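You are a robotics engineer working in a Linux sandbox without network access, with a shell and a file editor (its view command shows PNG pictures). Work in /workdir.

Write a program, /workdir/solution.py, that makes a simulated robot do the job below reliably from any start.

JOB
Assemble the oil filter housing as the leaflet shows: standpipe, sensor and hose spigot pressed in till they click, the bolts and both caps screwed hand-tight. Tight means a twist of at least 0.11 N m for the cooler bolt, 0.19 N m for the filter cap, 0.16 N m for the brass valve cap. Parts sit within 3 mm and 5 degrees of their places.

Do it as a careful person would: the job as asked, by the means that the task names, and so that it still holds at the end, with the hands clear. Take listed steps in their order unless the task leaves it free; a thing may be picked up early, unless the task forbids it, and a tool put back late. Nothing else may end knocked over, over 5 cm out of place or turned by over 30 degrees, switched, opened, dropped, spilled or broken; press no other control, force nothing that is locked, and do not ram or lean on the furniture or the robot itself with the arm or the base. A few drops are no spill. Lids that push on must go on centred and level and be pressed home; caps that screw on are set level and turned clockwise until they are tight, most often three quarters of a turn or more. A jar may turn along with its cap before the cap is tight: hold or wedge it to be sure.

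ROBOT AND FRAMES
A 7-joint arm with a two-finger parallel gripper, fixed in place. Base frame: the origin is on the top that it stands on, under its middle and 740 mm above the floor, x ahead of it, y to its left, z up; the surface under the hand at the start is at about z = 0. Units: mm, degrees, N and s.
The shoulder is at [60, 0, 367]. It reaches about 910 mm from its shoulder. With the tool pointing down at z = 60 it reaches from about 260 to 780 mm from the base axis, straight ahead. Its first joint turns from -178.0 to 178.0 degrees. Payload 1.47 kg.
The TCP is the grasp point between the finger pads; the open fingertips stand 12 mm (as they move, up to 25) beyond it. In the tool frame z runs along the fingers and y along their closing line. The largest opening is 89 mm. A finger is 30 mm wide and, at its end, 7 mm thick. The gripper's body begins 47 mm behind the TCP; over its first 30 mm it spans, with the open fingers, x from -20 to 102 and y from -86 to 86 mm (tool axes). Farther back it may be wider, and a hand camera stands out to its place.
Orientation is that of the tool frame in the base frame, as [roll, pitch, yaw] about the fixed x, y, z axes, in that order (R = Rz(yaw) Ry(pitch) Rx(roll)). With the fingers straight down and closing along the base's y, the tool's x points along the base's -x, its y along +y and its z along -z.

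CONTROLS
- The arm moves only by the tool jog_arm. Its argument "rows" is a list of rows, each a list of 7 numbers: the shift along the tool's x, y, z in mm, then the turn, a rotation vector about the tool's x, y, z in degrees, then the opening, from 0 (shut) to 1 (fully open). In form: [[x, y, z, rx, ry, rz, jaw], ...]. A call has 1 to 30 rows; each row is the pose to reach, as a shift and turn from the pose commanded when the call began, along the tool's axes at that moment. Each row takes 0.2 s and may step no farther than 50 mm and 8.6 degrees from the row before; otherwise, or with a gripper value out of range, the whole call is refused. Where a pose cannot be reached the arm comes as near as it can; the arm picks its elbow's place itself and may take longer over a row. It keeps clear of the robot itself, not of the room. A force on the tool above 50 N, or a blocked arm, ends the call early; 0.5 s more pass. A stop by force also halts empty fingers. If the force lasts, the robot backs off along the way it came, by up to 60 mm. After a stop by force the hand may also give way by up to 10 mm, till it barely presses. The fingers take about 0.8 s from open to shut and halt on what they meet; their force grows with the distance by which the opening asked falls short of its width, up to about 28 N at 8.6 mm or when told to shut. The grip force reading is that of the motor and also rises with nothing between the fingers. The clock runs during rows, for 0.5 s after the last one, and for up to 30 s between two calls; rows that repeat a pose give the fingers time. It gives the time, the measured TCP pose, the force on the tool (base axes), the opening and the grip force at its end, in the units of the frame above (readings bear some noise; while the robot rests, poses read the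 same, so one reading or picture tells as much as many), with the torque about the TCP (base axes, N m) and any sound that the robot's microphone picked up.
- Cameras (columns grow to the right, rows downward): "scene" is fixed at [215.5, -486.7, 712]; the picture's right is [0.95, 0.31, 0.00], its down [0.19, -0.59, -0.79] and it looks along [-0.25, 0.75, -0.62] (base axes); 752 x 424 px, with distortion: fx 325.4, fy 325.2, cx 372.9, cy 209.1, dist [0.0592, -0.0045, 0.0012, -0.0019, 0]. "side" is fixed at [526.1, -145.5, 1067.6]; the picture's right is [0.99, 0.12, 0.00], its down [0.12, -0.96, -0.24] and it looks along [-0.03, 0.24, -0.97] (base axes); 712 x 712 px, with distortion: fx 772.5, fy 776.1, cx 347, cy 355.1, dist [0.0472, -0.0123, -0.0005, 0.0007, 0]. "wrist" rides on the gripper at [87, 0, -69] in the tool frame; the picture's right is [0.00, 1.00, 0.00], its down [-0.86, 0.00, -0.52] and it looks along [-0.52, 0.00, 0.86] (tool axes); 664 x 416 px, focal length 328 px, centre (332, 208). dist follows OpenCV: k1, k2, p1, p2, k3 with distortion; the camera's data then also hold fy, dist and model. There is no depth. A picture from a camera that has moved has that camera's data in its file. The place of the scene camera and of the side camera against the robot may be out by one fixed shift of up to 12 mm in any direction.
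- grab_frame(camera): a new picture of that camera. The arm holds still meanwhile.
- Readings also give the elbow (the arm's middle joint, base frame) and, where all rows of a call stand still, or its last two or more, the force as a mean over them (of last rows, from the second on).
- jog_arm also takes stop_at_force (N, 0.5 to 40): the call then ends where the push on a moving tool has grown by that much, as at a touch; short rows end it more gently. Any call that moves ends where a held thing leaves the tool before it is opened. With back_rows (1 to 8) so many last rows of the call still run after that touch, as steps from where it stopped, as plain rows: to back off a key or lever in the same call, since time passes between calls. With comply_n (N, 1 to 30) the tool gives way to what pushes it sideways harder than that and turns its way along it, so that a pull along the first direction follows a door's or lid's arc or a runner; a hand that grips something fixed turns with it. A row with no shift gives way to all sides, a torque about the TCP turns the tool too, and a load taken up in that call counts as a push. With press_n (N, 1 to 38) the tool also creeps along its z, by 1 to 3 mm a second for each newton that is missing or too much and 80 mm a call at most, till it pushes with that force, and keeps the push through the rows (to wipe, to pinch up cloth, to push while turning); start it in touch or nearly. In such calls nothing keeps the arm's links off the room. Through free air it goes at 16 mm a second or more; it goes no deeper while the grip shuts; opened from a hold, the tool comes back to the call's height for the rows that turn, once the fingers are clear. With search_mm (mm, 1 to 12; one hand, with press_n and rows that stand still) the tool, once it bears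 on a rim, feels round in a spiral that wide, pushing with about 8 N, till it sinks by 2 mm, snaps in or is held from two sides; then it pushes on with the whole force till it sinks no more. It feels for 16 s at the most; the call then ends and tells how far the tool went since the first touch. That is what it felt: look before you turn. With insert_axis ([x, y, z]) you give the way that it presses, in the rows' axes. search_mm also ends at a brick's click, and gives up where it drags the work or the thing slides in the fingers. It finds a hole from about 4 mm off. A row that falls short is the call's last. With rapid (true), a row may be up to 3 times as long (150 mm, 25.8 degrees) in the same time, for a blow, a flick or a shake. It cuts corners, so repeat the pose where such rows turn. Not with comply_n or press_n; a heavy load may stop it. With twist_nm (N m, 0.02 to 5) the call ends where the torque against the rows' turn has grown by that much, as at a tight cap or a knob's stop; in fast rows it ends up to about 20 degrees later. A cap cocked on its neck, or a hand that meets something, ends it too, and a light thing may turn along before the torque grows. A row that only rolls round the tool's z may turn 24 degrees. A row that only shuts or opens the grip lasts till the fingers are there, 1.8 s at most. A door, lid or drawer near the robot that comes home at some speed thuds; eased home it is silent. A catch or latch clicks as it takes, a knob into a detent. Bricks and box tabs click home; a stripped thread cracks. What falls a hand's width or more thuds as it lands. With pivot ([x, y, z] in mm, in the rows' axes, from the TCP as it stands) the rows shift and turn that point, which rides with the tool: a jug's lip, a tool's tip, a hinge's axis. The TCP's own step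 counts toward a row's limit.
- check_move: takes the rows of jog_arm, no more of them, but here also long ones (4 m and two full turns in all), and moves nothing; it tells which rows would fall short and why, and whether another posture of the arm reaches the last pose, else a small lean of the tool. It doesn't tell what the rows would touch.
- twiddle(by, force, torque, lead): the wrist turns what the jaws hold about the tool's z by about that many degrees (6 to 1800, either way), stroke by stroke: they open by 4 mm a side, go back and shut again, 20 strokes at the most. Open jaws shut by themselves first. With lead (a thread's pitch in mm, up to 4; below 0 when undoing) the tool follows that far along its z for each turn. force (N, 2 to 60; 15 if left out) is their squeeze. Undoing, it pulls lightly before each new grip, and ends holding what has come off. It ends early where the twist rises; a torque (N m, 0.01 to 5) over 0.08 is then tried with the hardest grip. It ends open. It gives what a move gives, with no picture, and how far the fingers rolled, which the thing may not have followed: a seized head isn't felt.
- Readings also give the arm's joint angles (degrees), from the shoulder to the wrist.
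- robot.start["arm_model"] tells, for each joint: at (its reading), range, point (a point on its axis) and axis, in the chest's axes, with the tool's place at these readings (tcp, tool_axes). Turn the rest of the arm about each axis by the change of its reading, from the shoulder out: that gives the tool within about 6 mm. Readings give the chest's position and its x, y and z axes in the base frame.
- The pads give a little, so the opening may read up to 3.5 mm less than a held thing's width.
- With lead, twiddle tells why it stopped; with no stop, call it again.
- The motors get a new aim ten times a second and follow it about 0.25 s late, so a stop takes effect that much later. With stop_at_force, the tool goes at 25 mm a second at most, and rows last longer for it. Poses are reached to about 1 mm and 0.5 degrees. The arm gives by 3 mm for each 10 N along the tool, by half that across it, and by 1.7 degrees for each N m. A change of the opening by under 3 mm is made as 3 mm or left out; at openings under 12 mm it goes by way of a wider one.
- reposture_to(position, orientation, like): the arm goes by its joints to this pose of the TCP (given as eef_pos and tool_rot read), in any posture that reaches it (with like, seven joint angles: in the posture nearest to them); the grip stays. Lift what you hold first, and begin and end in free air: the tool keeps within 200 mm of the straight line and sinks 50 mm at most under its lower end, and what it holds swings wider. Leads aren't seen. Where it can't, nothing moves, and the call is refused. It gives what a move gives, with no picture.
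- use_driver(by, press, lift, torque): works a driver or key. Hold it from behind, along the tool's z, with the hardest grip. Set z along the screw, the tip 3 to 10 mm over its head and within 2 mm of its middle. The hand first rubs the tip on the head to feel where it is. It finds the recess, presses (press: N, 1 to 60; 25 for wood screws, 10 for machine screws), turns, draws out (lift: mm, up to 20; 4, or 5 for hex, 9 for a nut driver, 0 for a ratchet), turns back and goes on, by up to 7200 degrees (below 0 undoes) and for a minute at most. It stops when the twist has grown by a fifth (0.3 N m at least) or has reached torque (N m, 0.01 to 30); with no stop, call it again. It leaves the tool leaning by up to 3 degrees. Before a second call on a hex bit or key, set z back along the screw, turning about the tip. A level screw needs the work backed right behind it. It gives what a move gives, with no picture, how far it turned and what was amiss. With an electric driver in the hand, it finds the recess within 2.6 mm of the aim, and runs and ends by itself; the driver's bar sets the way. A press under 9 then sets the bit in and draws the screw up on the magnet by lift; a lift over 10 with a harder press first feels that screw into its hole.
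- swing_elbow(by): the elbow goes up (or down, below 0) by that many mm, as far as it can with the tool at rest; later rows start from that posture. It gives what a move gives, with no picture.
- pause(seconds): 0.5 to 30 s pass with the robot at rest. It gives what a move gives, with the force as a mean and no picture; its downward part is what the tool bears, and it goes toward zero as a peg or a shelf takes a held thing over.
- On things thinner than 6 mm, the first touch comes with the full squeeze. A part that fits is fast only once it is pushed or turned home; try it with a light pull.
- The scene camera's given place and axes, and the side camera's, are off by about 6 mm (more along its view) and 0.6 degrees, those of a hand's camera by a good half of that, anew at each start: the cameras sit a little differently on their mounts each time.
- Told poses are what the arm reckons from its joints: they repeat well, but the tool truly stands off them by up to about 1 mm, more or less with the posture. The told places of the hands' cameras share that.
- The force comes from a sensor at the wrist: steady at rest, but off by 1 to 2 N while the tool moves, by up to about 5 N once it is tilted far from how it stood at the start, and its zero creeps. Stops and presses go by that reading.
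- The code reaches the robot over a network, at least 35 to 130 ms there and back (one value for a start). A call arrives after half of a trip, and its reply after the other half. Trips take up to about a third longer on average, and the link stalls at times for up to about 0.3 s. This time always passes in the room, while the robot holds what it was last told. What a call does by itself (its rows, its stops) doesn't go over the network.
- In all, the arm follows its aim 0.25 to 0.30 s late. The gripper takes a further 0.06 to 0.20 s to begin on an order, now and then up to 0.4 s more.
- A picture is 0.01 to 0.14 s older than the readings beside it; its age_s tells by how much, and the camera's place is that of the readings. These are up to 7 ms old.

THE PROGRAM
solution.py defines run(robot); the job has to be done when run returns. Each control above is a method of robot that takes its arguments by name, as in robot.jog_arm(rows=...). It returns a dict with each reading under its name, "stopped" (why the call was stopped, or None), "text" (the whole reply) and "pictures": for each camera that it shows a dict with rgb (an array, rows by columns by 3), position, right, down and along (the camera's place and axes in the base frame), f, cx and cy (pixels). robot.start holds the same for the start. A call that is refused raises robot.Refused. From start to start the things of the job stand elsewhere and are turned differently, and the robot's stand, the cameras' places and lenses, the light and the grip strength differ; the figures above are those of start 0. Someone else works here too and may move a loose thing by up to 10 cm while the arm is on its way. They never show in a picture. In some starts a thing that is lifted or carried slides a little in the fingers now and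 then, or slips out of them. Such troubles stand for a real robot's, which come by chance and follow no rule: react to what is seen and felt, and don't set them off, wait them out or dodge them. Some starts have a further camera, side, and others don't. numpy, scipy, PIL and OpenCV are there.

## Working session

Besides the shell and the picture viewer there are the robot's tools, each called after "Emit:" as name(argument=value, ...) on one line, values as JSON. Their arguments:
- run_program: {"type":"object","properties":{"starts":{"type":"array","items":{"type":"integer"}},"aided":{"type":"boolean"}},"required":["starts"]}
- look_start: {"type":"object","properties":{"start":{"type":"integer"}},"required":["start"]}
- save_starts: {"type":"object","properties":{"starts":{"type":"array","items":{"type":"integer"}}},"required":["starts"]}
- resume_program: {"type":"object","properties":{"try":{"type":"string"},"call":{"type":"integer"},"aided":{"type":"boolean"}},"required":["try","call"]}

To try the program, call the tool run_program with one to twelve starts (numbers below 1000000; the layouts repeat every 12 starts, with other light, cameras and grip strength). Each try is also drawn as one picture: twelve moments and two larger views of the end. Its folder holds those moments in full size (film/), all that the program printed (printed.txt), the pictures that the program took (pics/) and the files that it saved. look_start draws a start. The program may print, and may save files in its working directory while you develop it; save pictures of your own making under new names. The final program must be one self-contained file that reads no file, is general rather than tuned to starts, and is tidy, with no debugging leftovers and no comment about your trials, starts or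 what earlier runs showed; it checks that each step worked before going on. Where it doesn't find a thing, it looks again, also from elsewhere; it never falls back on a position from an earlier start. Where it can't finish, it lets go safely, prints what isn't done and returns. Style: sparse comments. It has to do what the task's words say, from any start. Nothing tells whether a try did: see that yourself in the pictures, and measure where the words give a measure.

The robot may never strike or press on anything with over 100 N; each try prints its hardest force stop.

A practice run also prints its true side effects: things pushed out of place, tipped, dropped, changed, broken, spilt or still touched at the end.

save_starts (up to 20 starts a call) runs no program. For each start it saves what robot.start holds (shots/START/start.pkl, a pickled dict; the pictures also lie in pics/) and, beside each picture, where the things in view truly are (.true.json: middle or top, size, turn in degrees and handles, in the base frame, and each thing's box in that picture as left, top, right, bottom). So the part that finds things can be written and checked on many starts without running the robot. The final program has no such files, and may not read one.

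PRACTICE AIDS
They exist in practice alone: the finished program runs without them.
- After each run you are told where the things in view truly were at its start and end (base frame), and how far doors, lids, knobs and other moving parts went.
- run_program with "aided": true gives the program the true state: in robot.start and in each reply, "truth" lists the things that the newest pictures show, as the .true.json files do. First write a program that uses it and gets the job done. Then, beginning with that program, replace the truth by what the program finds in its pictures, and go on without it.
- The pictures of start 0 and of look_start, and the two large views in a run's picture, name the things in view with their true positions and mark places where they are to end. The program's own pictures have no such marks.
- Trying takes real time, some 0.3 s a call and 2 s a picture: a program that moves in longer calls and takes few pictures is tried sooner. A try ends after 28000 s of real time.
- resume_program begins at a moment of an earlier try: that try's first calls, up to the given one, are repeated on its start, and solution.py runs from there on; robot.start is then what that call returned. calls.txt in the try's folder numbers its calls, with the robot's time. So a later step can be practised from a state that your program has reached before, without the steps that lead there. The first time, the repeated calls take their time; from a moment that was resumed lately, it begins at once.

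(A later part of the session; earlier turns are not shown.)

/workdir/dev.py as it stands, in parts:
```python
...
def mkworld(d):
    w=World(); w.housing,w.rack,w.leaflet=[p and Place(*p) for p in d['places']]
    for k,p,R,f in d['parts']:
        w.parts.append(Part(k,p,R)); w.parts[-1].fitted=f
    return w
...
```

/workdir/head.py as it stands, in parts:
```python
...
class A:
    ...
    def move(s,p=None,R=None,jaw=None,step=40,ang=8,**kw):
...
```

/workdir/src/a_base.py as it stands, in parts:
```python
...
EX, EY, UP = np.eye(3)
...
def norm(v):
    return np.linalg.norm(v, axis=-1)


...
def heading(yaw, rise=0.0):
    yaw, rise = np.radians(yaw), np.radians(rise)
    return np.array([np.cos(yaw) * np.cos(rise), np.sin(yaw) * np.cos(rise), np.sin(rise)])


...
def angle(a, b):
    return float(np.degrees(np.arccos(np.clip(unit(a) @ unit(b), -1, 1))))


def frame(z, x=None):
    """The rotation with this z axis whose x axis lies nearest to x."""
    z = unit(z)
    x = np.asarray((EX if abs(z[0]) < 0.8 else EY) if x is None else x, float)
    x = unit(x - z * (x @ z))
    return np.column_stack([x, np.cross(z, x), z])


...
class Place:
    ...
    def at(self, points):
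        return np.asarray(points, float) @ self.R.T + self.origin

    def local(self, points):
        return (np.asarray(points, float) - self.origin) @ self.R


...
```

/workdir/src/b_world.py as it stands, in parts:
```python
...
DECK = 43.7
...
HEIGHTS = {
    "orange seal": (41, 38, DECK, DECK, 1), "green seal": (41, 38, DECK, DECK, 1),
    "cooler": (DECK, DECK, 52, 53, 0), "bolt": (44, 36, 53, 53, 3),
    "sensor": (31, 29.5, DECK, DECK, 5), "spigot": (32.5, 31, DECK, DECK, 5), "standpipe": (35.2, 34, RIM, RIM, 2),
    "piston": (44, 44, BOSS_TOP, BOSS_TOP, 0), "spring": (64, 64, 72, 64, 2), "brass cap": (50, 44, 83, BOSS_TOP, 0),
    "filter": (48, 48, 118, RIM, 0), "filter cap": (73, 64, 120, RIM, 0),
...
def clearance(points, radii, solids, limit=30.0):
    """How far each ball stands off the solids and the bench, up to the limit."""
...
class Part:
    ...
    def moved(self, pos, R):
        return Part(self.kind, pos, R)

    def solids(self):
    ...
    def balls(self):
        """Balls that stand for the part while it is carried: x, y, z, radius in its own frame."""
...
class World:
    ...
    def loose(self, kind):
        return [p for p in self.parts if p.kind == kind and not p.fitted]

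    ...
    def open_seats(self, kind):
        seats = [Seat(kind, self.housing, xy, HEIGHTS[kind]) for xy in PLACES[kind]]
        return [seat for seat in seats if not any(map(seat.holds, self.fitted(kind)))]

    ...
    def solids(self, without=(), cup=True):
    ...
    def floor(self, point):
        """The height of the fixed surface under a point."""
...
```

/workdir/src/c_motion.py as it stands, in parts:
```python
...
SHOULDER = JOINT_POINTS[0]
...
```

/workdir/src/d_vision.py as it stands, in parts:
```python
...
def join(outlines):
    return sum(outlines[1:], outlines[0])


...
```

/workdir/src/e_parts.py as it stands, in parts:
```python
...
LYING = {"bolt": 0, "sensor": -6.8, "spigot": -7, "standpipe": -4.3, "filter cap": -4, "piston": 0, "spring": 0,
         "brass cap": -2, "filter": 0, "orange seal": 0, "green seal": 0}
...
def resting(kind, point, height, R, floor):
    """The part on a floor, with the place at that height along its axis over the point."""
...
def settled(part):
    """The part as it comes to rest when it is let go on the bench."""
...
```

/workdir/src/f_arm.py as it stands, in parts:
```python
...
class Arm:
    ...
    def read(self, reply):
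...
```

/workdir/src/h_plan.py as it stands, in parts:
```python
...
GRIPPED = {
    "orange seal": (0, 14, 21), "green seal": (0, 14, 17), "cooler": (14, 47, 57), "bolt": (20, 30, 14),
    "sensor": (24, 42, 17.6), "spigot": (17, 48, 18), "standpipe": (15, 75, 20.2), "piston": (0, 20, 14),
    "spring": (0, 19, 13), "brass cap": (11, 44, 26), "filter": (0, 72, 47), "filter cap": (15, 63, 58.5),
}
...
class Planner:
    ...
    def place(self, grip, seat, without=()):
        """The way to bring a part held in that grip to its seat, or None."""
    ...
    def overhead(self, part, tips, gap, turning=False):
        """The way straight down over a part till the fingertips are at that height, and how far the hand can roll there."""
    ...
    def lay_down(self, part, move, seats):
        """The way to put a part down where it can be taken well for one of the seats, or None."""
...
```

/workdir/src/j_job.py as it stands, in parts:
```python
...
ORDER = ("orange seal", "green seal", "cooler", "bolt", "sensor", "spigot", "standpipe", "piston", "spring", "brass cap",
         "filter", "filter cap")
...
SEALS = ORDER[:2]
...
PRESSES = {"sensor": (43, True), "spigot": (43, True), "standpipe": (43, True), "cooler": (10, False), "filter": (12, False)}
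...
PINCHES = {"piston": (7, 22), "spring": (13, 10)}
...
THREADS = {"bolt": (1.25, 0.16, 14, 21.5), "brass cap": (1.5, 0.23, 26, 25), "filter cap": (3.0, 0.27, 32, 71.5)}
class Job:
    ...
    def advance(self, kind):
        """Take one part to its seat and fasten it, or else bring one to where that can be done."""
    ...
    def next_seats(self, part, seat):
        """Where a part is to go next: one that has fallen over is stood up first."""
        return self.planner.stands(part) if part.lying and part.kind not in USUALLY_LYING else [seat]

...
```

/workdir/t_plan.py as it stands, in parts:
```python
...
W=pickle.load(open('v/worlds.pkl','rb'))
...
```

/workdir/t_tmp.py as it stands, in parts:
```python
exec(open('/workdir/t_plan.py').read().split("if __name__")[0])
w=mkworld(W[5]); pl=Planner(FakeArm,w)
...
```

```bash
cd /workdir && cat t_plan.py dev.py build.py && cat src/e_parts.py
```

```text
exec(open('/workdir/dev.py').read())
W=pickle.load(open('v/worlds.pkl','rb'))
class FakeArm: q=np.array([20,0,0,110,0,70,0.]); rng=np.random.default_rng(0)
def lean(m): return round(angle(m.grip.held.axis,-UP))
def one(L):
    w=mkworld(W[L]); pl=Planner(FakeArm,w); out=[]; T=time.process_time()
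    for kind in ('orange seal','green seal','cooler','bolt','sensor','spigot','standpipe','piston','spring','brass cap','filter','filter cap'):
        seats=seats_of(w,kind); parts=w.loose(kind); row=[]
        for part in parts:
            ms=[pl.pick(part,s) for s in (seats if kind=='bolt' else seats[:1])]
            row.append('/'.join(f'{m.cost:.0f}@{lean(m)}' if m else '--' for m in ms))
        out.append(f'{kind[:3]+kind[-2:]} '+' '.join(row))
        for part,seat in zip(parts,seats):
            w.parts.remove(part); seat.part.fitted=True; seat.part.pos[2]=HEIGHTS[kind][1]; w.parts.append(seat.part)
    return f'{L} ({time.process_time()-T:.0f}s) '+' | '.join(out)
if __name__=='__main__':
    from multiprocessing import Pool
    for l in Pool(2).imap(one,[int(a) for a in sys.argv[1:]] or range(12)): print(l,flush=True)
import glob,pickle,time,os,json,sys
for _f in sorted(glob.glob('/workdir/src/[a-x]*.py')): exec(compile(open(_f).read(),_f,'exec'))
from util import mosaic,gam,truth,load,rackpose
np.set_printoptions(precision=2,suppress=True,linewidth=170)
def say(*a): print(*a)
def rundir(r): return glob.glob(f'/workdir/runs/{int(r):03d}_*')[0] if str(r).isdigit() else r
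def views_of(r):
    out=[]
    with open(rundir(r)+'/views.pkl','rb') as f:
        while True:
            try: d=pickle.load(f)
            except EOFError: break
            d['picture']['rgb']=cv2.imdecode(d['picture']['rgb'],1); out.append(d)
    return out
def mkview(d,mount=None):
    a=Arm.__new__(Arm); a.mount=d['mount'] if mount is None else mount; a.p,a.R,a.gap=d['p'],d['R'],d['gap']
    v=a.make_view(d['picture'],d['camera']); v.d=d; return v
def mkworld(d):
    w=World(); w.housing,w.rack,w.leaflet=[p and Place(*p) for p in d['places']]
    for k,p,R,f in d['parts']:
        w.parts.append(Part(k,p,R)); w.parts[-1].fitted=f
    return w
def crop(view,centre,size=120,scale=3,marks=(),g=.75):
    c=view.project(centre); M=np.array([[scale,0,scale*(size/2-c[0])],[0,scale,scale*(size/2-c[1])]])
    im=gam(cv2.warpAffine(view.rgb[:,:,::-1].copy(),M,(int(size*scale),)*2,flags=cv2.INTER_CUBIC),g)
    for px,col in marks:
        for u in px@M[:,:2].T+M[:,2]: cv2.circle(im,(int(u[0]*8),int(u[1]*8)),6,col,-1,cv2.LINE_AA,3)
    return im
SURVEY={int(r.split('start')[1]):r for r in sorted(glob.glob('/workdir/runs/009_*')+glob.glob('/workdir/runs/010_*'))}
def grid_of(ims,n):
    ims=list(ims)+[np.zeros_like(ims[0])]*(-len(ims)%n)
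    return np.vstack([np.hstack(ims[i:i+n]) for i in range(0,len(ims),n)])
def label(im,t):
    cv2.putText(im,str(t),(3,14),0,.45,(0,255,255),1,cv2.LINE_AA); return im
def off_truth(*a): return ''
import glob,sys
final='final' in sys.argv
extra=[a for a in sys.argv[1:] if a.endswith('.py')]
fs=sorted(glob.glob('/workdir/src/*.py'))
s=''.join(open(f).read() for f in fs+extra)
if final: s=''.join(l for l in s.splitlines(True) if not l.rstrip().endswith('#DBG')).rstrip()+'\n'
compile(s,'solution.py','exec')
open('/workdir/solution.py','w').write(s); print(len(s.splitlines()),'lines')


# ---------------------------------------------------------------- finding the parts

# The map in which a part stands out, up to each height along its axis.
LOOKS = {
    "orange seal": [(14, "orange")], "green seal": [(14, "green")], "spring": [(19, "blue")],
    "piston": [(28, "light?")], "brass cap": [(44, "yellow")], "filter": [(72, "dark")], "filter cap": [(80, "dark?")],
    "bolt": [(30, "dark?")], "spigot": [(48, "dark?")], "standpipe": [(84, "light")],
    "sensor": [(14.3, "yellow"), (23.8, "light?"), (42, "purple")],
}

# Bands seen across a part: height along the axis, radius, map, and the way along the axis in which it falls.
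BANDS = {
    "sensor": [(23.8, 9.1, "purple", -1)],
    "spigot": [(5.6, 7.9, "orange", -1), (8.4, 7.9, "orange", 1)],
}

# The spot by which a part is first noticed: map, radius, height along the axis, least contrast.
SIGNS = {
    "cooler": ("light", 30, 40, 0.12), "filter cap": ("dark", 30, 40, 0.08), "filter": ("yellow", 22, 40, 0.05),
    "standpipe": ("light", 11, 42, 0.1), "brass cap": ("yellow", 13, 22, 0.08), "sensor": ("purple", 9, 33, 0.06),
    "orange seal": ("orange", 10, 10, 0.08), "green seal": ("green", 9, 10, 0.06), "spring": ("blue", 7, 12, 0.06),
    "spigot": ("dark", 10, 26, 0.07), "piston": ("grey", 7, 20, 0.04), "bolt": ("dark", 7, 19, 0.035),
}

# How far the axis points up when a part lies on its side.
LYING = {"bolt": 0, "sensor": -6.8, "spigot": -7, "standpipe": -4.3, "filter cap": -4, "piston": 0, "spring": 0,
         "brass cap": -2, "filter": 0, "orange seal": 0, "green seal": 0}
USUALLY_LYING = ("bolt", "sensor", "spigot", "standpipe", "filter cap")
REVERSIBLE = ("orange seal", "green seal", "spring", "filter")
FAINT = {"light": 0.014, "dark": 0.014, "blue": 0.08, "grey": 0.015}
BORES = {"orange seal": 7.0, "green seal": 5.0, "filter": 10.7}


def look_at(kind, height):
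    return next((look for top, look in LOOKS[kind] if height <= top), LOOKS[kind][-1][1])


@functools.lru_cache(maxsize=None)
def round_outline(kind, rise, distance):
    """The outline of a round part for an eye in its x-z plane, that far and that high from its middle."""
    profile = np.array(PROFILES[kind], float)
    size = np.hypot(profile[-1, 0], 2 * profile[:, 1].max())
    eye = heading(0, rise) * distance + UP * profile[-1, 0] / 2
    spacing, off = np.sqrt(size) / 3.6, eye[0] + 1e-6
    rows = []
    for (s0, r0), (s1, r1) in zip(profile, profile[1:]):
        cosine = (r0 + (r1 - r0) / max(s1 - s0, 1e-6) * (eye[2] - s0)) / off
        count = int((s1 - s0) / spacing)
        for side in (-1, 1) if count and abs(cosine) < 1 else ():
            out = heading(side * np.degrees(np.arccos(cosine)))
            a, b = out * r0 + UP * s0, out * r1 + UP * s1
            rows += [(a + t * (b - a), unit(b - a), out, (s0 + s1) / 2) for t in (np.arange(count) + 0.5) / count]
    for i, (s, r) in enumerate(profile):
        upper = i == len(profile) - 1 or (i > 0 and profile[i + 1, 1] < r)
        if upper or i == 0 or profile[i - 1, 1] < r:
            way = 1 if upper else -1
            rows += [(out * r + UP * s, np.cross(UP, out), out + way * UP, s - way * 0.1)
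                     for out in ring(int(2 * np.pi * r / spacing / 1.3))]
    points, tangents, outward, heights = (np.array(a) for a in zip(*rows))
    sight = unit(points - eye)
    normals = unit(np.cross(tangents, sight))
    normals *= np.sign((normals * outward).sum(1))[:, None]
    ray = (points + normals * 0.7)[:, None] + sight[:, None] * np.linspace(-size, size, 121)[:, None] * 0.7
    inside = np.hypot(ray[..., 0], ray[..., 1]) < np.interp(ray[..., 2], *profile.T, left=-1, right=-1)
    keep = ~inside.any(1) & (np.abs((tangents * sight).sum(1)) < 0.93)
    outline = Outline(points, tangents, normals, [look_at(kind, s) for s in heights]).only(keep)
    for s, r, look, way in BANDS.get(kind, ()):
        out = np.array([heading(a) for a in np.linspace(-50, 50, 9)])
        if abs(eye[2] - s) < off:
            outline += Outline(out * r + UP * s, np.cross(UP, out), way * UP, look)
    if kind == "filter" and abs(eye[2] - 36) > 36 + off / 3:
        outline += circle(UP * (72 if eye[2] > 36 else 0), BORES[kind], "dark?", 16)
    return outline


def cooler_outline(eye):
    holes = [circle((x, y, FLANGE), 4.6, "dark", 12) for x, y, _ in HOLES["bolt"]]
    (a, b), (c, d) = COOLER_PLATE, COOLER_BLOCK
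    outline = join(holes + [rectangle((-a, -b), (a, b), FLANGE, "light"), rectangle((-c, -d), (c, d), COOLER_TOP, "light")])
    return outline.only(~hidden(outline.points, eye, Part("cooler", (0, 0, 0), np.eye(3)).solids()[1:]))


def outline_of(kind):
    def outline_for(view, pos, R):
        eye = (view.eye - pos) @ R
        if kind == "cooler":
            return cooler_outline(eye)
        eye = eye - UP * PROFILES[kind][-1][0] / 2
        o = round_outline(kind, 3 * round(30 - angle(eye, UP) / 3), 1.15 ** round(np.log(norm(eye)) / np.log(1.15)))
        if kind == "piston" and R[2, 2] > 0.9 and abs(pos[2] - RACK_TOP) < 9:
            # Its polished side mirrors the wood; only the shoulder and the stub stand out.
            o = o.only(o.points[:, 2] > 20.5) + circle(UP * 20, 7, "grey")
            o = Outline(o.points, o.tangents, o.outward, "grey").only((o.points[:, 0] > -5.5) | (o.points[:, 2] > 20.5))
        T = about(UP, yaw_of(eye)).T
        return Outline(o.points @ T, o.tangents @ T, o.outward @ T, o.looks)
    return outline_for


def resting(kind, point, height, R, floor):
    """The part on a floor, with the place at that height along its axis over the point."""
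    drop = 0.0
    if kind != "cooler":
        drop = min(s * R[2, 2] - r * np.sqrt(max(0.0, 1 - R[2, 2] ** 2)) for s, r in PROFILES[kind])
    pos = point - R[:, 2] * height
    return Part(kind, (pos[0], pos[1], floor - drop), R)


def settled(part):
    """The part as it comes to rest when it is let go on the bench."""
    if part.lying:
        R = frame(heading(yaw_of(part.axis), LYING[part.kind]), UP)
    else:
        R = swing(part.axis, UP * np.sign(part.axis[2])) @ part.R
    return resting(part.kind, part.middle, part.length / 2, R, 0)


def attitudes(kind, unusual):
    """The ways in which a part may be turned."""
    if kind == "cooler":
        return [turn(UP * yaw) for yaw in range(0, 180, 6)]
    step = 15 if PROFILES[kind][-1][0] < 45 else 10
    lying = [frame(heading(yaw, LYING[kind]), UP) for yaw in range(0, 360, step)]
    if unusual:
        return lying + [np.eye(3)] + [turn(EX * 180)] * (kind not in REVERSIBLE)
    return lying if kind in USUALLY_LYING else [np.eye(3)]


def slopes(view, look, scale):
    """The directions in which a map falls, shortened where it falls little."""
    image = blur(view.map(look), 0.8 * scale) - blur(view.map(look), 3.5 * scale)
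    x, y = (cv2.Sobel(image, cv2.CV_32F, *order, scale=-scale / 8) for order in ((1, 0), (0, 1)))
    size = np.sqrt(x * x + y * y + FAINT.get(look, 0.03) ** 2)
    return cv2.merge([x / size, y / size])


def agreement(view, outline, pixels, normals, scale):
    """How well the picture falls along each normal at the pixels, from 0 to 1."""
    out = np.zeros(pixels.shape[:-1], np.float32)
    u, v = np.moveaxis(np.clip(pixels.round().astype(int), 0, view.size - 1), -1, 0)
    for look in set(outline.looks):
        i = outline.looks == look
        g = slopes(view, look.rstrip("?"), scale)[v[..., i], u[..., i]]
        along = (g * normals[i]).sum(-1)
        value = along * along / (norm(g) + 1e-6)
        out[..., i] = np.where(along > 0, value, value * 0.75 * look.endswith("?"))
    return out


def search(view, part, reach, solids):
    """The part shifted to where its outline best matches the picture, with that match as its score."""
    full = outline_of(part.kind)(view, part.pos, part.R)
    outline = visible(view, full, part.pos, part.R, solids)
    if len(outline) < max(8, 0.4 * len(full)):
        return part
    scale = 1 if part.length < 60 and part.radius < 20 else 2
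    step = max(1.3 * scale * norm(part.pos - view.eye) / view.focal[0], reach / 12)
    shifts = level_grid((-reach, -reach), (reach + step / 2, reach + step / 2), step, 0).reshape(-1, 3)
    pixels, normals = outline.seen(view, part.pos, part.R)
    moves = view.project(part.middle + shifts) - view.project(part.middle)
    score = agreement(view, outline, pixels + moves[:, None], normals, scale).sum(1) / (len(outline) * 0.75 + len(full) * 0.25)
    found = part.moved(part.pos + shifts[score.argmax()], part.R)
    found.score = float(score.max())
    return found


def rating(view, part, solids):
    """How well a picture bears a part out, and the share of its outline that the picture shows."""
    full = outline_of(part.kind)(view, part.pos, part.R)
    outline = visible(view, full, part.pos, part.R, solids)
    if len(outline) < 8:
        return 0.0, 0.0
    pixels, normals = outline.seen(view, part.pos, part.R)
    near = pixels + np.array([-1.0, 0.0, 1.0])[:, None, None] * normals
    agrees = agreement(view, outline, near, normals, 1).max(0)
    score = agrees.mean()
    if part.kind == "bolt":
        # A dark strip matches a bolt's sides too, but not all round, and as well when shifted.
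        along = view.project(part.middle + part.axis) - view.project(part.middle)
        shifted = np.mean([agreement(view, outline, near + along * s, normals, 1).max(0).mean() for s in (-14, -9, 9, 14)])
        x, y = unit(along)
        sides = np.maximum(0, normals @ np.array([(x, -x, y, -y), (y, -y, -x, x)])) ** 2
        score = np.prod((agrees @ sides + score / 2) / (sides.sum(0) + 0.5)) ** 0.25 - 0.35 * (shifted - 0.47)
    return float(score), len(outline) / len(full)


def refine(views, part, solids, lift=1.0, pitch=0.1, widths=(4, 2.5, 1.5, 1.2)):
    """Fit a part's pose to pictures; lift and pitch tell how far its height and slope may be off."""
    middle = part.middle
    level = np.cross(UP, part.axis)
    level = unit(level) if norm(level) > 0.3 else EX
    upright = abs(part.axis[2]) > 0.95

    def pose_of(x):
        R = turn(UP * x[3]) @ turn(level * x[4] + np.cross(UP, level) * x[5]) @ part.R
        return middle + x[:3] - R[:, 2] * part.length / 2, R

    x = fit_outline(views, outline_of(part.kind), pose_of, (4, 4, 0.02 if upright else lift, 8, pitch, pitch if upright else 0.01), widths, solids)
    found = part.moved(*pose_of(x))
    rated = np.array([rating(v, found, solids) for v in views])
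    found.score = float(rated[:, 0] @ rated[:, 1] / max(rated[:, 1].sum(), 0.7))
    return found


def notice(view, kind, world, centre, reach, floors, most):
    """The strongest spots of a part's look within reach of a point, as points on their floors."""
    look, radius, _, least = SIGNS[kind]
    height = {"cooler": 40, "filter": 40, "filter cap": 32}.get(kind, 10)
    solids, found = world.solids(), []
    for floor in floors:
        middle, span = (centre, reach) if floor == 0 else (world.rack.at([81, 78, 0]) if floor == RACK_TOP else world.housing.origin, 170)
        grid = level_grid(middle - span - 40, middle + span + 40, radius / 3, floor + height)
        image, seen = view.flatten(view.map(look), grid)
        image = blur(image, 2.4)
        xx, yy, xy = (cv2.Sobel(image, cv2.CV_32F, *order) * 2.9 for order in ((2, 0), (0, 2), (1, 1)))
        strength = np.sqrt(np.maximum(0, xx * yy - xy * xy)) * np.where(xx < 0, 1.0, 0.6 * (kind == "bolt")) * seen
        peak = (strength >= cv2.dilate(strength, np.ones((7, 7)))) & (strength > least)
        points, strength = grid[peak], strength[peak]
        keep = (norm((points - centre)[:, :2]) < reach) & (norm(points - view.eye) < 500)
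        points, strength = points[keep], strength[keep]
        if not len(points):
            continue
        keep = (clearance(points, 0.0, solids) > min(radius * 0.4, height - 9)) & ~hidden(points + UP * 4, view.eye, solids)
        for point, value in zip(points[keep], strength[keep]):
            under = world.floor(point)
            if abs(under - floor) < 2 or (under, floor) == (LEDGE, 0):
                found.append((value, np.array([point[0], point[1], under])))
    return [point for _, point in sorted(found, key=lambda f: -f[0])[:most]]


def candidates(view, kind, world, centre, reach, unusual=False):
    """The likeliest poses of a kind of part in one picture, best first."""
    _, radius, height, _ = SIGNS[kind]
    solids, out = world.solids(), []
    floors = (0, RACK_TOP, DECK) if unusual else (0, RACK_TOP) if kind in RACK_SEATS else (0,)
    if unusual and world.fitted("cooler"):
        floors += (DECK + FLANGE, DECK + COOLER_TOP)
    for point in notice(view, kind, world, centre, reach, floors, 14 if kind == "bolt" else 5):
        near = [s for s in solids if s.distance(point + UP * 10) < 130]
        span = {"standpipe": 38, "spigot": 14, "cooler": 50, "filter cap": 26, "filter": 26}.get(kind, 10)
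        tried = []
        for R in attitudes(kind, unusual):
            floor = point[2] - 5 * (point[2] == RACK_TOP and kind in ("piston", "spring") and R[2, 2] > 0.9)
            tried.append(search(view, resting(kind, point, height, R, floor), span, ()))
        best = max(tried, key=lambda p: p.score)
        if best.score > 0.3:
            out.append(refine([view], best, near, widths=(3, 2, 1.5)))
    return sorted(out, key=lambda p: -p.score)
```

```bash
cd /workdir && export OMP_NUM_THREADS=1 && python3 build.py && cat > t_seq.py <<'EOF'
exec(open('/workdir/t_plan.py').read().split("if __name__")[0])
def make(L, prep=None):
    w=mkworld(W[L]); job=Job.__new__(Job); job.world=w; job.arm=FakeArm; pl=job.planner=Planner(FakeArm,w); out=[]; job.fetches=0
    class S:
        ghosts=[]
        def locate(k): return w.loose(k)
        def lose(p): w.parts.remove(p)
        doubt=lose
    job.scout=S
    globals()['say']=lambda *a:None
    def take(part,move,seated=False):
        w.parts.remove(part); job.taken=(part,move); out.append(f'{part.kind[:3]+part.kind[-2:]}:{move.cost:.0f}'); return move.grip
    def insert(grip,seat):
        assert pl.place(grip,seat); p=seat.part.moved(seat.part.pos,seat.part.R); w.parts.append(p); out[-1]+='^'*(not seat.mouth); return p
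    def fasten(p,seat):
        k=p.kind
        try:
            if k in THREADS: m,arc=pl.overhead(p,p.pos[2]+THREADS[k][3],THREADS[k][2]+12,True); out[-1]+=f'(s{m.cost:.0f},j{m.q[6]:.0f},a{arc})'
            elif k in SEALS: m,_=pl.overhead(p,DECK+1.5,GRIPPED[k][2]+8); out[-1]+=f'(p{m.cost:.0f})'
            elif k in PRESSES: m,_=pl.overhead(p,HEIGHTS[k][1]+p.length-1,0.); out[-1]+=f'(p{m.cost:.0f})'
            elif k in PINCHES: m,arc=pl.overhead(p,HEIGHTS[k][1]+PINCHES[k][1],24.,True); out[-1]+=f'(n{m.cost:.0f},a{arc})'
        except Failed: out[-1]+='(NO OVERHEAD)'
        p.fitted=True; p.pos[2]=HEIGHTS[k][1]
    def put_down(seat):
        part,taking=job.taken
        m=pl.lay_down(part,taking,job.next_seats(part,seat)[:2]); h=m.grip.held; p=h.moved(m.points[-1]+m.R@h.pos,m.R@h.R)
        w.parts.append(settled(p)); out[-1]+='>'
    def drag(p,m,shift):
        q=resting(p.kind,p.middle+shift,p.length/2,p.R,w.floor(p.middle+shift)); p.pos=q.pos; out.append(f'DRAG {p.kind} {w.housing.R.T@shift} tilt {angle(m.R[:,2],-UP):.0f}')
    job.take,job.insert,job.fasten,job.put_down,job.drag=take,insert,fasten,put_down,drag
    return job,w,out
def play(job,w,out,kinds):
    for kind in kinds:
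        for i in range(14):
            if not w.open_seats(kind): break
            try: job.advance(kind)
            except Failed as e: out.append(f'FAIL {kind} {e}'); break
        else: out.append(f'LOOP {kind}')
def one(L):
    T=time.process_time(); job,w,out=make(L); play(job,w,out,ORDER)
    return f'{L} ({time.process_time()-T:.0f}s) '+' '.join(out)
if __name__=='__main__':
    from multiprocessing import Pool
    for l in Pool(2).imap(one,[int(a) for a in sys.argv[1:]] or range(12)): print(l,flush=True)
EOF
time python3 t_seq.py
```

```text
2653 lines
0 (19s) oraal:4(p2) oraal:4(p2) greal:3(p2) greal:4(p2) cooer:0(p0) bollt:3 bollt:2(s2,j11,a360) bollt:4(s1,j-15,a360) bollt:5(s1,j-8,a360) bollt:5(s1,j-5,a360) senor:2> senor:5(p0) DRAG spigot [-20.35  45.67   0.  ] tilt 36 spiot:4> spiot:3(p0) stape:5(p1) pison:3(n1,a360) sprng:4(n1,a360) braap:1(s1,j-20,a360) filer:1(p1) filap:1(s1,j-15,a360)
1 (22s) oraal:4(p2) oraal:4(p2) greal:3(p2) greal:3(p2) cooer:3(p1) bollt:3(s2,j-2,a360) bollt:2> bollt:7(s2,j9,a360) bollt:6(s2,j-5,a360) bollt:5(s2,j-6,a360) senor:6(p1) spiot:3> spiot:3(p1) stape:3(p1) pison:3(n2,a360) sprng:3(n2,a360) braap:1(s2,j-17,a360) filer:1(p1) filap:1(s2,j-20,a360)
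2 (19s) oraal:4(p2) oraal:4(p2) greal:3(p2) greal:4(p2) cooer:3(p0) bollt:3 bollt:2(s1,j-5,a360) bollt:6(s1,j-18,a360) bollt:6(s1,j-18,a360) bollt:2> bollt:3(s1,j-4,a360) senor:5(p0) spiot:4> spiot:3(p0) stape:3> stape:4(p1) pison:3(n1,a360) sprng:3(n1,a360) braap:1(s1,j-21,a360) filer:2(p1) filap:3(s1,j-21,a360)
3 (18s) oraal:4(p2) oraal:4(p2) greal:3(p2) greal:3(p2) cooer:1(p1) bollt:4 bollt:2(s2,j11,a360) bollt:4(s1,j-13,a360) bollt:5(s1,j-4,a360) bollt:5> bollt:4(s2,j0,a360) senor:4> senor:5(p1) spiot:7(p1) stape:5(p1) pison:3(n2,a360) sprng:2(n2,a360) braap:1(s2,j-19,a360) filer:1(p1) filap:3(s2,j-21,a360)
4 (24s) oraal:4(p2) oraal:4(p2) greal:3(p2) greal:3(p2) cooer:0(p0) bollt:5 bollt:2(s2,j-4,a360) bollt:3> bollt:5(s1,j-12,a360) bollt:5> bollt:5(s1,j-8,a360) DRAG bolt [28.43  9.57  0.  ] tilt 0 DRAG bolt [-22.5   19.84   0.  ] tilt 0 bollt:7(s2,j1,a360) senor:3> senor:5(p0) spiot:2> spiot:4(p0) stape:4(p1) pison:3(n1,a360) sprng:3(n1,a360) braap:1(s1,j-22,a360) filer:1(p1) filap:2(s1,j-19,a360)
5 (16s) oraal:4(p2) oraal:4(p2) greal:3(p2) greal:3(p2) cooer:1(p0) bollt:4 bollt:2(s2,j-53,a360) bollt:5(s2,j2,a360) bollt:5(s1,j-2,a360) bollt:2> bollt:4(s2,j9,a360) senor:2> senor:5(p1) spiot:4(p0) stape:5(p1) pison:3(n2,a360) sprng:2(n2,a360) braap:1(s2,j-22,a360) filer:1(p1) filap:1(s1,j-22,a360)
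6 (18s) oraal:4(p2) oraal:4(p2) greal:3(p2) greal:3(p2) cooer:3(p1) bollt:5 bollt:2(s2,j-1,a360) bollt:5(s2,j4,a360) bollt:5(s1,j-9,a360) bollt:3> bollt:5(s2,j1,a360) senor:2> senor:6(p1) spiot:4(p1) stape:5(p2) pison:4(n3,a360) sprng:3(n3,a360) braap:1(s3,j-22,a360) filer:1(p2) filap:1(s3,j-21,a360)
7 (20s) oraal:4(p2) oraal:4(p2) greal:3(p2) greal:3(p2) cooer:1(p0) bollt:4 bollt:2(s2,j-2,a360) bollt:7(s1,j-10,a360) bollt:3> bollt:5(s1,j-14,a360) bollt:4> bollt:4(s2,j-1,a360) senor:2> senor:5(p1) spiot:4(p0) stape:4> stape:4(p2) pison:4(n2,a360) sprng:3(n2,a360) braap:1(s2,j-10,a360) filer:1(p2) filap:1(s2,j-21,a360)
8 (22s) oraal:4(p2) oraal:4(p2) greal:3(p2) greal:3(p2) cooer:1(p1) bollt:6 bollt:2(s2,j-58,a360) bollt:7(s2,j7,a360) bollt:7(s2,j-7,a360) bollt:3> bollt:5(s2,j-3,a360) senor:6(p1) spiot:3> spiot:4(p1) stape:2> stape:4(p3) pison:4(n3,a360) sprng:3(n3,a360) braap:1(s3,j-5,a360) filer:2(p4) filap:3(s7,j-21,a90)
9 (25s) oraal:4(p2) oraal:4(p2) greal:3(p2) greal:3(p2) cooer:2(p0) bollt:5 bollt:2(s2,j6,a360) bollt:6(s2,j2,a360) bollt:4> bollt:5(s2,j8,a360) bollt:5> bollt:5(s1,j-5,a360) senor:4> senor:5(p0) spiot:3> spiot:3(p0) stape:4> stape:5(p1) pison:3(n1,a360) sprng:3(n1,a360) braap:0(s1,j-21,a360) filer:1(p1) filap:2> filap:1(s1,j-29,a360)
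10 (20s) oraal:4(p2) oraal:4(p2) greal:3(p2) greal:3(p2) cooer:0(p1) bollt:5 bollt:2(s2,j-45,a360) bollt:7(s2,j-9,a360) bollt:3> bollt:5(s2,j7,a360) bollt:4> bollt:5(s2,j4,a360) senor:6(p1) spiot:3> spiot:4(p1) stape:7(p1) pison:5(n3,a360) sprng:4(n4,a360) braap:1(s7,j6,a70) filer:1(p1) filap:3(s2,j-25,a360)
11 (25s) oraal:4(p2) oraal:4(p2) greal:3(p2) greal:4(p2) cooer:1(p0) bollt:3> bollt:4 bollt:2(s2,j2,a360) bollt:5> bollt:6(s1,j-15,a360) bollt:5> bollt:4(s2,j-2,a360) DRAG bolt [-74.25  10.55   0.  ] tilt 0 bollt:3> bollt:4(s1,j-12,a360) senor:2> senor:5(p0) spiot:4(p0) stape:3(p0) pison:3(n1,a360) sprng:3(n1,a360) braap:1(s1,j-25,a360) filer:1(p0) filap:1(s2,j-2,a360)
real	2m14.693s
user	4m7.528s
sys	0m1.602s
```

```bash
cd /workdir && export OMP_NUM_THREADS=1 && cat > t_odd.py <<'EOF'
exec(open('/workdir/t_seq.py').read().split("if __name__=='__main__':\n    from multiprocessing import Pool\n    for l in Pool(2).imap(one,[int(a) for a in sys.argv[1:]] or range(12)): print(l,flush=True)")[0])
def fit_upto(w,kind):
    for k in ORDER[:ORDER.index(kind)]:
        for part,seat in zip(w.loose(k),w.open_seats(k)):
            w.parts.remove(part); seat.part.fitted=True; seat.part.pos[2]=HEIGHTS[k][1]; w.parts.append(seat.part)
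def case(a):
    L,kind,n=a; rng=np.random.default_rng(L*100+n+len(kind)); T=time.process_time()
    job,w,out=make(L); fit_upto(w,kind)
    loose=w.loose(kind)
    for part,seat in zip(loose[1:],w.open_seats(kind)):
        w.parts.remove(part); seat.part.fitted=True; seat.part.pos[2]=HEIGHTS[kind][1]; w.parts.append(seat.part)
    w.parts.remove(loose[0])
    rise=rng.choice([-12,-8,8,15]) if kind=='bolt' else LYING[kind]
    while True:
        xy=w.housing.at([rng.uniform(-250,330),rng.uniform(-220,120),0])
        p=resting(kind,xy,loose[0].length/2,frame(heading(rng.uniform(0,360),rise),UP),w.floor(xy))
        b=p.balls()
        if clearance(b[:,:3]@p.R.T+p.pos+UP*2,b[:,3],w.solids()).min()>0 and len({w.floor(p.pos+p.axis*s) for s in (0,p.length)})==1 and norm((xy-SHOULDER)[:2])>200: break
    w.parts.append(p)
    play(job,w,out,[kind])
    return f'{L} {kind} rise {rise} at {w.housing.local(p.middle).round()} ({time.process_time()-T:.0f}s) '+' '.join(out)
if __name__=='__main__':
    from multiprocessing import Pool
    kinds=[k.replace('_',' ') for k in sys.argv[1:]] or ['orange seal','green seal','bolt','piston','spring','brass cap','filter']
    for l in Pool(2).imap(case,[(L,k,0) for k in kinds for L in range(0,12,2)]): print(l,flush=True)
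EOF
time python3 t_odd.py
```

```text
< truncated: earlier output is in /tmp/bash_jobs.1000/03127b52297d/stdout >
9.56  0.  ] tilt 0 oraal:2> oraal:2> LOOP orange seal
10 orange seal rise 0 at [-85. -28.  54.] (68s) oraal:3> oraal:2> DRAG orange seal [ 6.9 29.2  0. ] tilt 0 oraal:2> oraal:2> DRAG orange seal [ 6.9 29.2  0. ] tilt 0 oraal:2> oraal:2> DRAG orange seal [ 6.9 29.2  0. ] tilt 0 oraal:2> oraal:2> DRAG orange seal [ 6.9 29.2  0. ] tilt 0 oraal:2> oraal:2> LOOP orange seal
0 green seal rise 0 at [ 304. -149.    8.] (56s) greal:3> greal:2> DRAG green seal [ 14.11 -26.47   0.  ] tilt 0 greal:2> greal:2> DRAG green seal [ 14.11 -26.47   0.  ] tilt 0 greal:2> greal:2> DRAG green seal [ 14.11 -26.47   0.  ] tilt 0 greal:2> greal:2> DRAG green seal [ 14.11 -26.47   0.  ] tilt 0 greal:2> greal:2> LOOP green seal
2 green seal rise 0 at [ 108. -215.    9.] (60s) greal:2> greal:2> DRAG green seal [27.51 11.96  0.  ] tilt 0 greal:2> greal:2> DRAG green seal [27.51 11.96  0.  ] tilt 0 greal:2> greal:2> DRAG green seal [27.51 11.96  0.  ] tilt 0 greal:2> greal:2> DRAG green seal [27.51 11.96  0.  ] tilt 0 greal:2> greal:2> LOOP green seal
4 green seal rise 0 at [ 13. -79.  52.] (59s) greal:2> greal:2> DRAG green seal [ -7.25 -29.11   0.  ] tilt 0 greal:2> greal:2> DRAG green seal [ -7.25 -29.11   0.  ] tilt 0 greal:2> greal:2> DRAG green seal [ -7.25 -29.11   0.  ] tilt 0 greal:2> greal:2> DRAG green seal [ -7.25 -29.11   0.  ] tilt 0 greal:2> greal:2> LOOP green seal
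6 green seal rise 0 at [-47. -76.  52.] (73s) greal:2> greal:2> DRAG green seal [18.8  23.38  0.  ] tilt 0 greal:2> greal:2> DRAG green seal [18.8  23.38  0.  ] tilt 0 greal:2> greal:2> DRAG green seal [18.8  23.38  0.  ] tilt 0 greal:2> greal:2> DRAG green seal [18.8  23.38  0.  ] tilt 0 greal:2> greal:2> LOOP green seal
8 green seal rise 0 at [ -17. -114.    8.] (75s) greal:4> greal:2> DRAG green seal [-27.92  10.97   0.  ] tilt 0 greal:2> greal:2> DRAG green seal [-27.92  10.97   0.  ] tilt 0 greal:2> greal:2> DRAG green seal [-27.92  10.97   0.  ] tilt 0 greal:2> greal:2> DRAG green seal [-27.92  10.97   0.  ] tilt 0 greal:2> greal:2> LOOP green seal
10 green seal rise 0 at [-195.  -38.   16.] (59s) greal:4> greal:2> DRAG green seal [ 26.12 -14.76   0.  ] tilt 0 greal:2> greal:2> DRAG green seal [ 26.12 -14.76   0.  ] tilt 0 greal:2> greal:2> DRAG green seal [ 26.12 -14.76   0.  ] tilt 0 greal:2> greal:2> DRAG green seal [ 26.12 -14.76   0.  ] tilt 0 greal:2> greal:2> LOOP green seal
0 bolt rise 8 at [ 47. 112.   8.] (1s) bollt:2(s1,j-5,a360)
2 bolt rise 8 at [221. -10.  34.] (1s) bollt:3(s1,j-4,a360)
4 bolt rise 15 at [  12. -117.    7.] (1s) bollt:4(s2,j1,a360)
6 bolt rise -12 at [ 35. 117.  10.] (2s) bollt:2> bollt:5(s2,j4,a360)
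8 bolt rise -8 at [152. 111.   9.] (2s) bollt:3> bollt:5(s2,j-7,a360)
10 bolt rise 8 at [  75. -127.    8.] (1s) bollt:3(s2,j4,a360)
0 piston rise 0 at [-33. 116.   7.] (66s) pison:2> pison:2> DRAG piston [-20.22 -22.16   0.  ] tilt 0 pison:2> pison:2> DRAG piston [-20.22 -22.16   0.  ] tilt 0 pison:2> pison:3> DRAG piston [-20.22 -22.16   0.  ] tilt 0 pison:2> pison:2> DRAG piston [-20.22 -22.16   0.  ] tilt 0 pison:2> pison:2> LOOP piston
2 piston rise 0 at [250. -88.  33.] (60s) pison:3> pison:2> DRAG piston [-29.99   0.72   0.  ] tilt 0 pison:2> pison:2> DRAG piston [-29.99   0.72   0.  ] tilt 0 pison:2> pison:3> DRAG piston [-29.99   0.72   0.  ] tilt 0 pison:2> pison:2> DRAG piston [-29.99   0.72   0.  ] tilt 0 pison:2> pison:2> LOOP piston
4 piston rise 0 at [ 33. 116.   7.] (69s) pison:3> pison:2> DRAG piston [ -4.67 -29.63   0.  ] tilt 0 pison:2> pison:3> DRAG piston [ -4.67 -29.63   0.  ] tilt 0 pison:2> pison:3> DRAG piston [ -4.67 -29.63   0.  ] tilt 0 pison:3> pison:3> DRAG piston [ -4.67 -29.63   0.  ] tilt 0 pison:3> pison:2> LOOP piston
6 piston rise 0 at [199.  29.  33.] (70s) pison:3> pison:2> DRAG piston [17.39 24.45  0.  ] tilt 0 pison:2> pison:2> DRAG piston [17.39 24.45  0.  ] tilt 0 pison:2> pison:3> DRAG piston [17.39 24.45  0.  ] tilt 0 pison:3> pison:2> DRAG piston [17.39 24.45  0.  ] tilt 0 pison:3> pison:2> LOOP piston
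Still running in the background as job /tmp/bash_jobs.1000/03127b52297d (pid 28920).
```

```bash
cd /workdir && kill -- -$(cat /tmp/bash_jobs.1000/03127b52297d/pid); grep '^##' runs/028_start59/trace.txt | cut -c1-170 | sed -n '18,90p'; cat runs/028_start59/printed.txt | tail -20
```

```text
## [30] examined filter 0.79 0.92 [247.47 258.08  36.  ]
## [30] found filter 0.92 2 [247.47 258.08  36.  ] <truth [0.5, -1.1, 0.0] tilt 0>
## [30] found cooler 0.93 2 [209.23 112.31  23.5 ] <truth [-0.2, 0.7, 0.5] tilt 0>
## [36] examined bolt 0.76 0.55 [322.25 275.53  15.75]
## [40] examined bolt 0.72 0.7 [368.69 188.21  16.02]
## [44] examined bolt 0.71 0.32 [203.82 249.39   7.05]
## [44] found filter cap 0.93 2 [ 50.88 308.12  30.64] <truth [1.1, -0.1, 0.4] tilt 94>
## [61] examined bolt 0.63 0.62 [386.79 177.44  17.07]
## [66] examined bolt 0.59 0.31 [ 16.02 345.62   8.11]
## [70] examined bolt 0.58 0.3 [203.03 277.9    7.06]
## [74] examined bolt 0.57 0.27 [-52.84 330.5    8.17]
## [91] found bolt 0.7 1 [368.69 188.21  16.02] <truth [0.3, -2.2, 1.0] tilt 90>
## [91] PLAN orange seal -1.1 lean 0 to [-32. -20.  41.] 
## [97] confirm orange seal 0.94 [-0.15  0.7   0.  ] 0.0
## [101] shut 17.2 of 21 8.5 [-0.6 -0.2  0.7] at [0.2  0.62 0.22]
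## [104] lifted 17.2 [-0.3  0.   0.2]
## [105] TROUBLE orange seal the orange seal slipped out of the fingers
## [108] seat orange seal 0.14 [ 0.43 -0.78  0.  ]
## [108] seat orange seal 0.08 [-0.34 -1.38 -0.  ]
## [108] found orange seal 0.94 1 [502.13 246.59  54.2 ] <truth [-0.1, 0.4, 0.8] tilt 90>
## [113] inspected orange seal 0.96 [0.28 0.04 0.  ] rise 0 <truth [-0.4, 0.4, 0.8] tilt 90>
## [113] PLAN orange seal -1.1 lean 0 to [-32. -20.  41.] 
## [117] confirm orange seal 0.89 [-0.21  0.86  0.  ] 0.0
## [121] shut 17.2 of 21 7.4 [-0.4  0.2  0.5] at [ 0.02  0.7  -0.08]
## [124] lifted 17.2 [0.1 0.3 0.1]
## [130] in hand [-0.6  0.   0.7  1.5] [0.95 0.23] [0.95 0.23] <truth [-0.5, -0.1, 0.1] tilt 0>
## [132] inserted orange seal short 2.2 foot [-31.55 -19.69  43.3 ] [-0.4  0.2  0.3]
## [142] top 2.3
## [146] pinch 13.7
## [155] bear 49.5:5/1 48.9:8/3 48.6:12/3 47.8:16/6 47.8:17/6 47.8:19/5 47.5:20/6 46.3:20/4 45.2:20/4 
## [159] top 0.1
## [162] FITTED orange seal <truth [-0.2, 0.0, 0.0] tilt 0> t 280.8
## [162] SNATCH orange seal 1.5 width 20.0 36.0 [ 2.02 -0.08 17.79]
## [168] confirm orange seal 0.96 [ 0.17 -0.03  0.  ] 0.5
## [172] shut 16.3 of 20.0 9.2 [-0.5  0.2  0.1] at [-0.21  0.13 -0.39]
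## [175] lifted 16.3 [-0.5 -0.1 -0.5]
## [183] put down -0.1 [439.27  23.72  11.41] 99.0
## [188] inspected orange seal 0.96 [-0.24  0.77  0.  ] rise 0 <truth [-0.0, -0.5, 0.5] tilt 90>
## [188] SNATCH orange seal 1.8 width 20.0 36.0 [ 4.02  0.44 17.74]
## [192] confirm orange seal 0.94 [-0.09  0.26  0.  ] 1.1
## [196] shut 16.3 of 20.0 8.6 [-0.4  0.   0.7] at [-0.06 -0.12  0.1 ]
## [199] lifted 16.3 [-0.3  0.2 -0.2]
## [207] put down 0.2 [439.55  24.04  11.72] 99.0
## [212] inspected orange seal 0.95 [ 0.25 -0.15  0.  ] rise 0 <truth [0.2, 0.1, 0.5] tilt 90>
## [212] SNATCH orange seal 1.8 width 20.0 36.0 [ 3.69 -0.35 18.07]
## [216] confirm orange seal 0.94 [-0.06  0.16  0.  ] 0.2
## [220] shut 16.1 of 20.0 10.0 [-0.7  0.   0.4] at [-0.01  0.36 -0.28]
## [223] lifted 16.1 [-0.8 -0.2 -0.1]
## [231] put down -0.1 [439.87  24.16  11.41] 99.0
## [236] inspected orange seal 0.95 [-0.42  0.34  0.  ] rise 0 <truth [0.5, -0.5, 0.5] tilt 90>
## [236] SNATCH orange seal 1.8 width 20.0 36.0 [ 1.05 -0.92 19.38]
## [240] confirm orange seal 0.94 [ 0.25 -0.1   0.  ] 0.4
## [244] shut 16.3 of 20.0 8.7 [-0.4  0.8  1.5] at [0.18 0.44 0.49]
## [247] lifted 16.3 [-0.3  0.4  0.5]
## [255] put down -0.6 [439.7   24.51  10.91] 99.0
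## [260] inspected orange seal 0.95 [-1.63 -0.09  0.01] rise 0 <truth [-0.1, -0.4, 0.5] tilt 90>
## [260] SNATCH orange seal 1.8 width 20.0 36.0 [-2.42 -0.12 17.48]
## [264] confirm orange seal 0.93 [0.22 0.12 0.  ] 1.1
## [268] shut 16.1 of 20.0 10.3 [-0.3  0.6  0.5] at [-0.4  -0.18  0.22]
## [271] lifted 16.1 [-0.5  0.5  0.3]
## [279] put down 0.2 [439.41  24.08  11.69] 99.0
## [284] inspected orange seal 0.95 [ 0.65 -0.27  0.  ] rise 0 <truth [-0.1, 0.2, 0.5] tilt 90>
## [284] SNATCH orange seal 1.9 width 20.0 44.0 [ 4.04 -1.01 16.73]
## [290] confirm orange seal 0.94 [ 0.15 -0.55  0.  ] 0.9
## [294] shut 16.1 of 20.0 10.4 [-0.4  0.6  0.4] at [-0.31  0.03  0.1 ]
## [297] lifted 16.1 [-0.2  0.6  0.1]
## [305] put down -0.3 [439.49  23.86  11.24] 99.0
## [310] inspected orange seal 0.95 [-0.01  0.43  0.  ] rise 0 <truth [-0.5, -0.3, 0.5] tilt 90>
## [310] SNATCH orange seal 1.9 width 20.0 36.0 [-1.21  1.31 17.75]
## [314] confirm orange seal 0.94 [-0.19  0.05  0.  ] 0.5
## [318] shut 16.3 of 20.0 9.4 [-0.1  0.2  1.2] at [-0.09 -0.17 -0.01]
## [321] lifted 16.3 [-0.2  0.3  0.2]
## [329] put down 0.1 [439.59  24.46  11.65] 99.0
leaflet score 0.64
  route: the orange seal slipped out of the fingers
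orange seal: the orange seal slipped out of the fingers
Stopped: the orange seal could not be fitted. Not done: orange seal, green seal, cooler, bolt, sensor, spigot, standpipe, piston, spring, brass cap, filter, filter cap.
```

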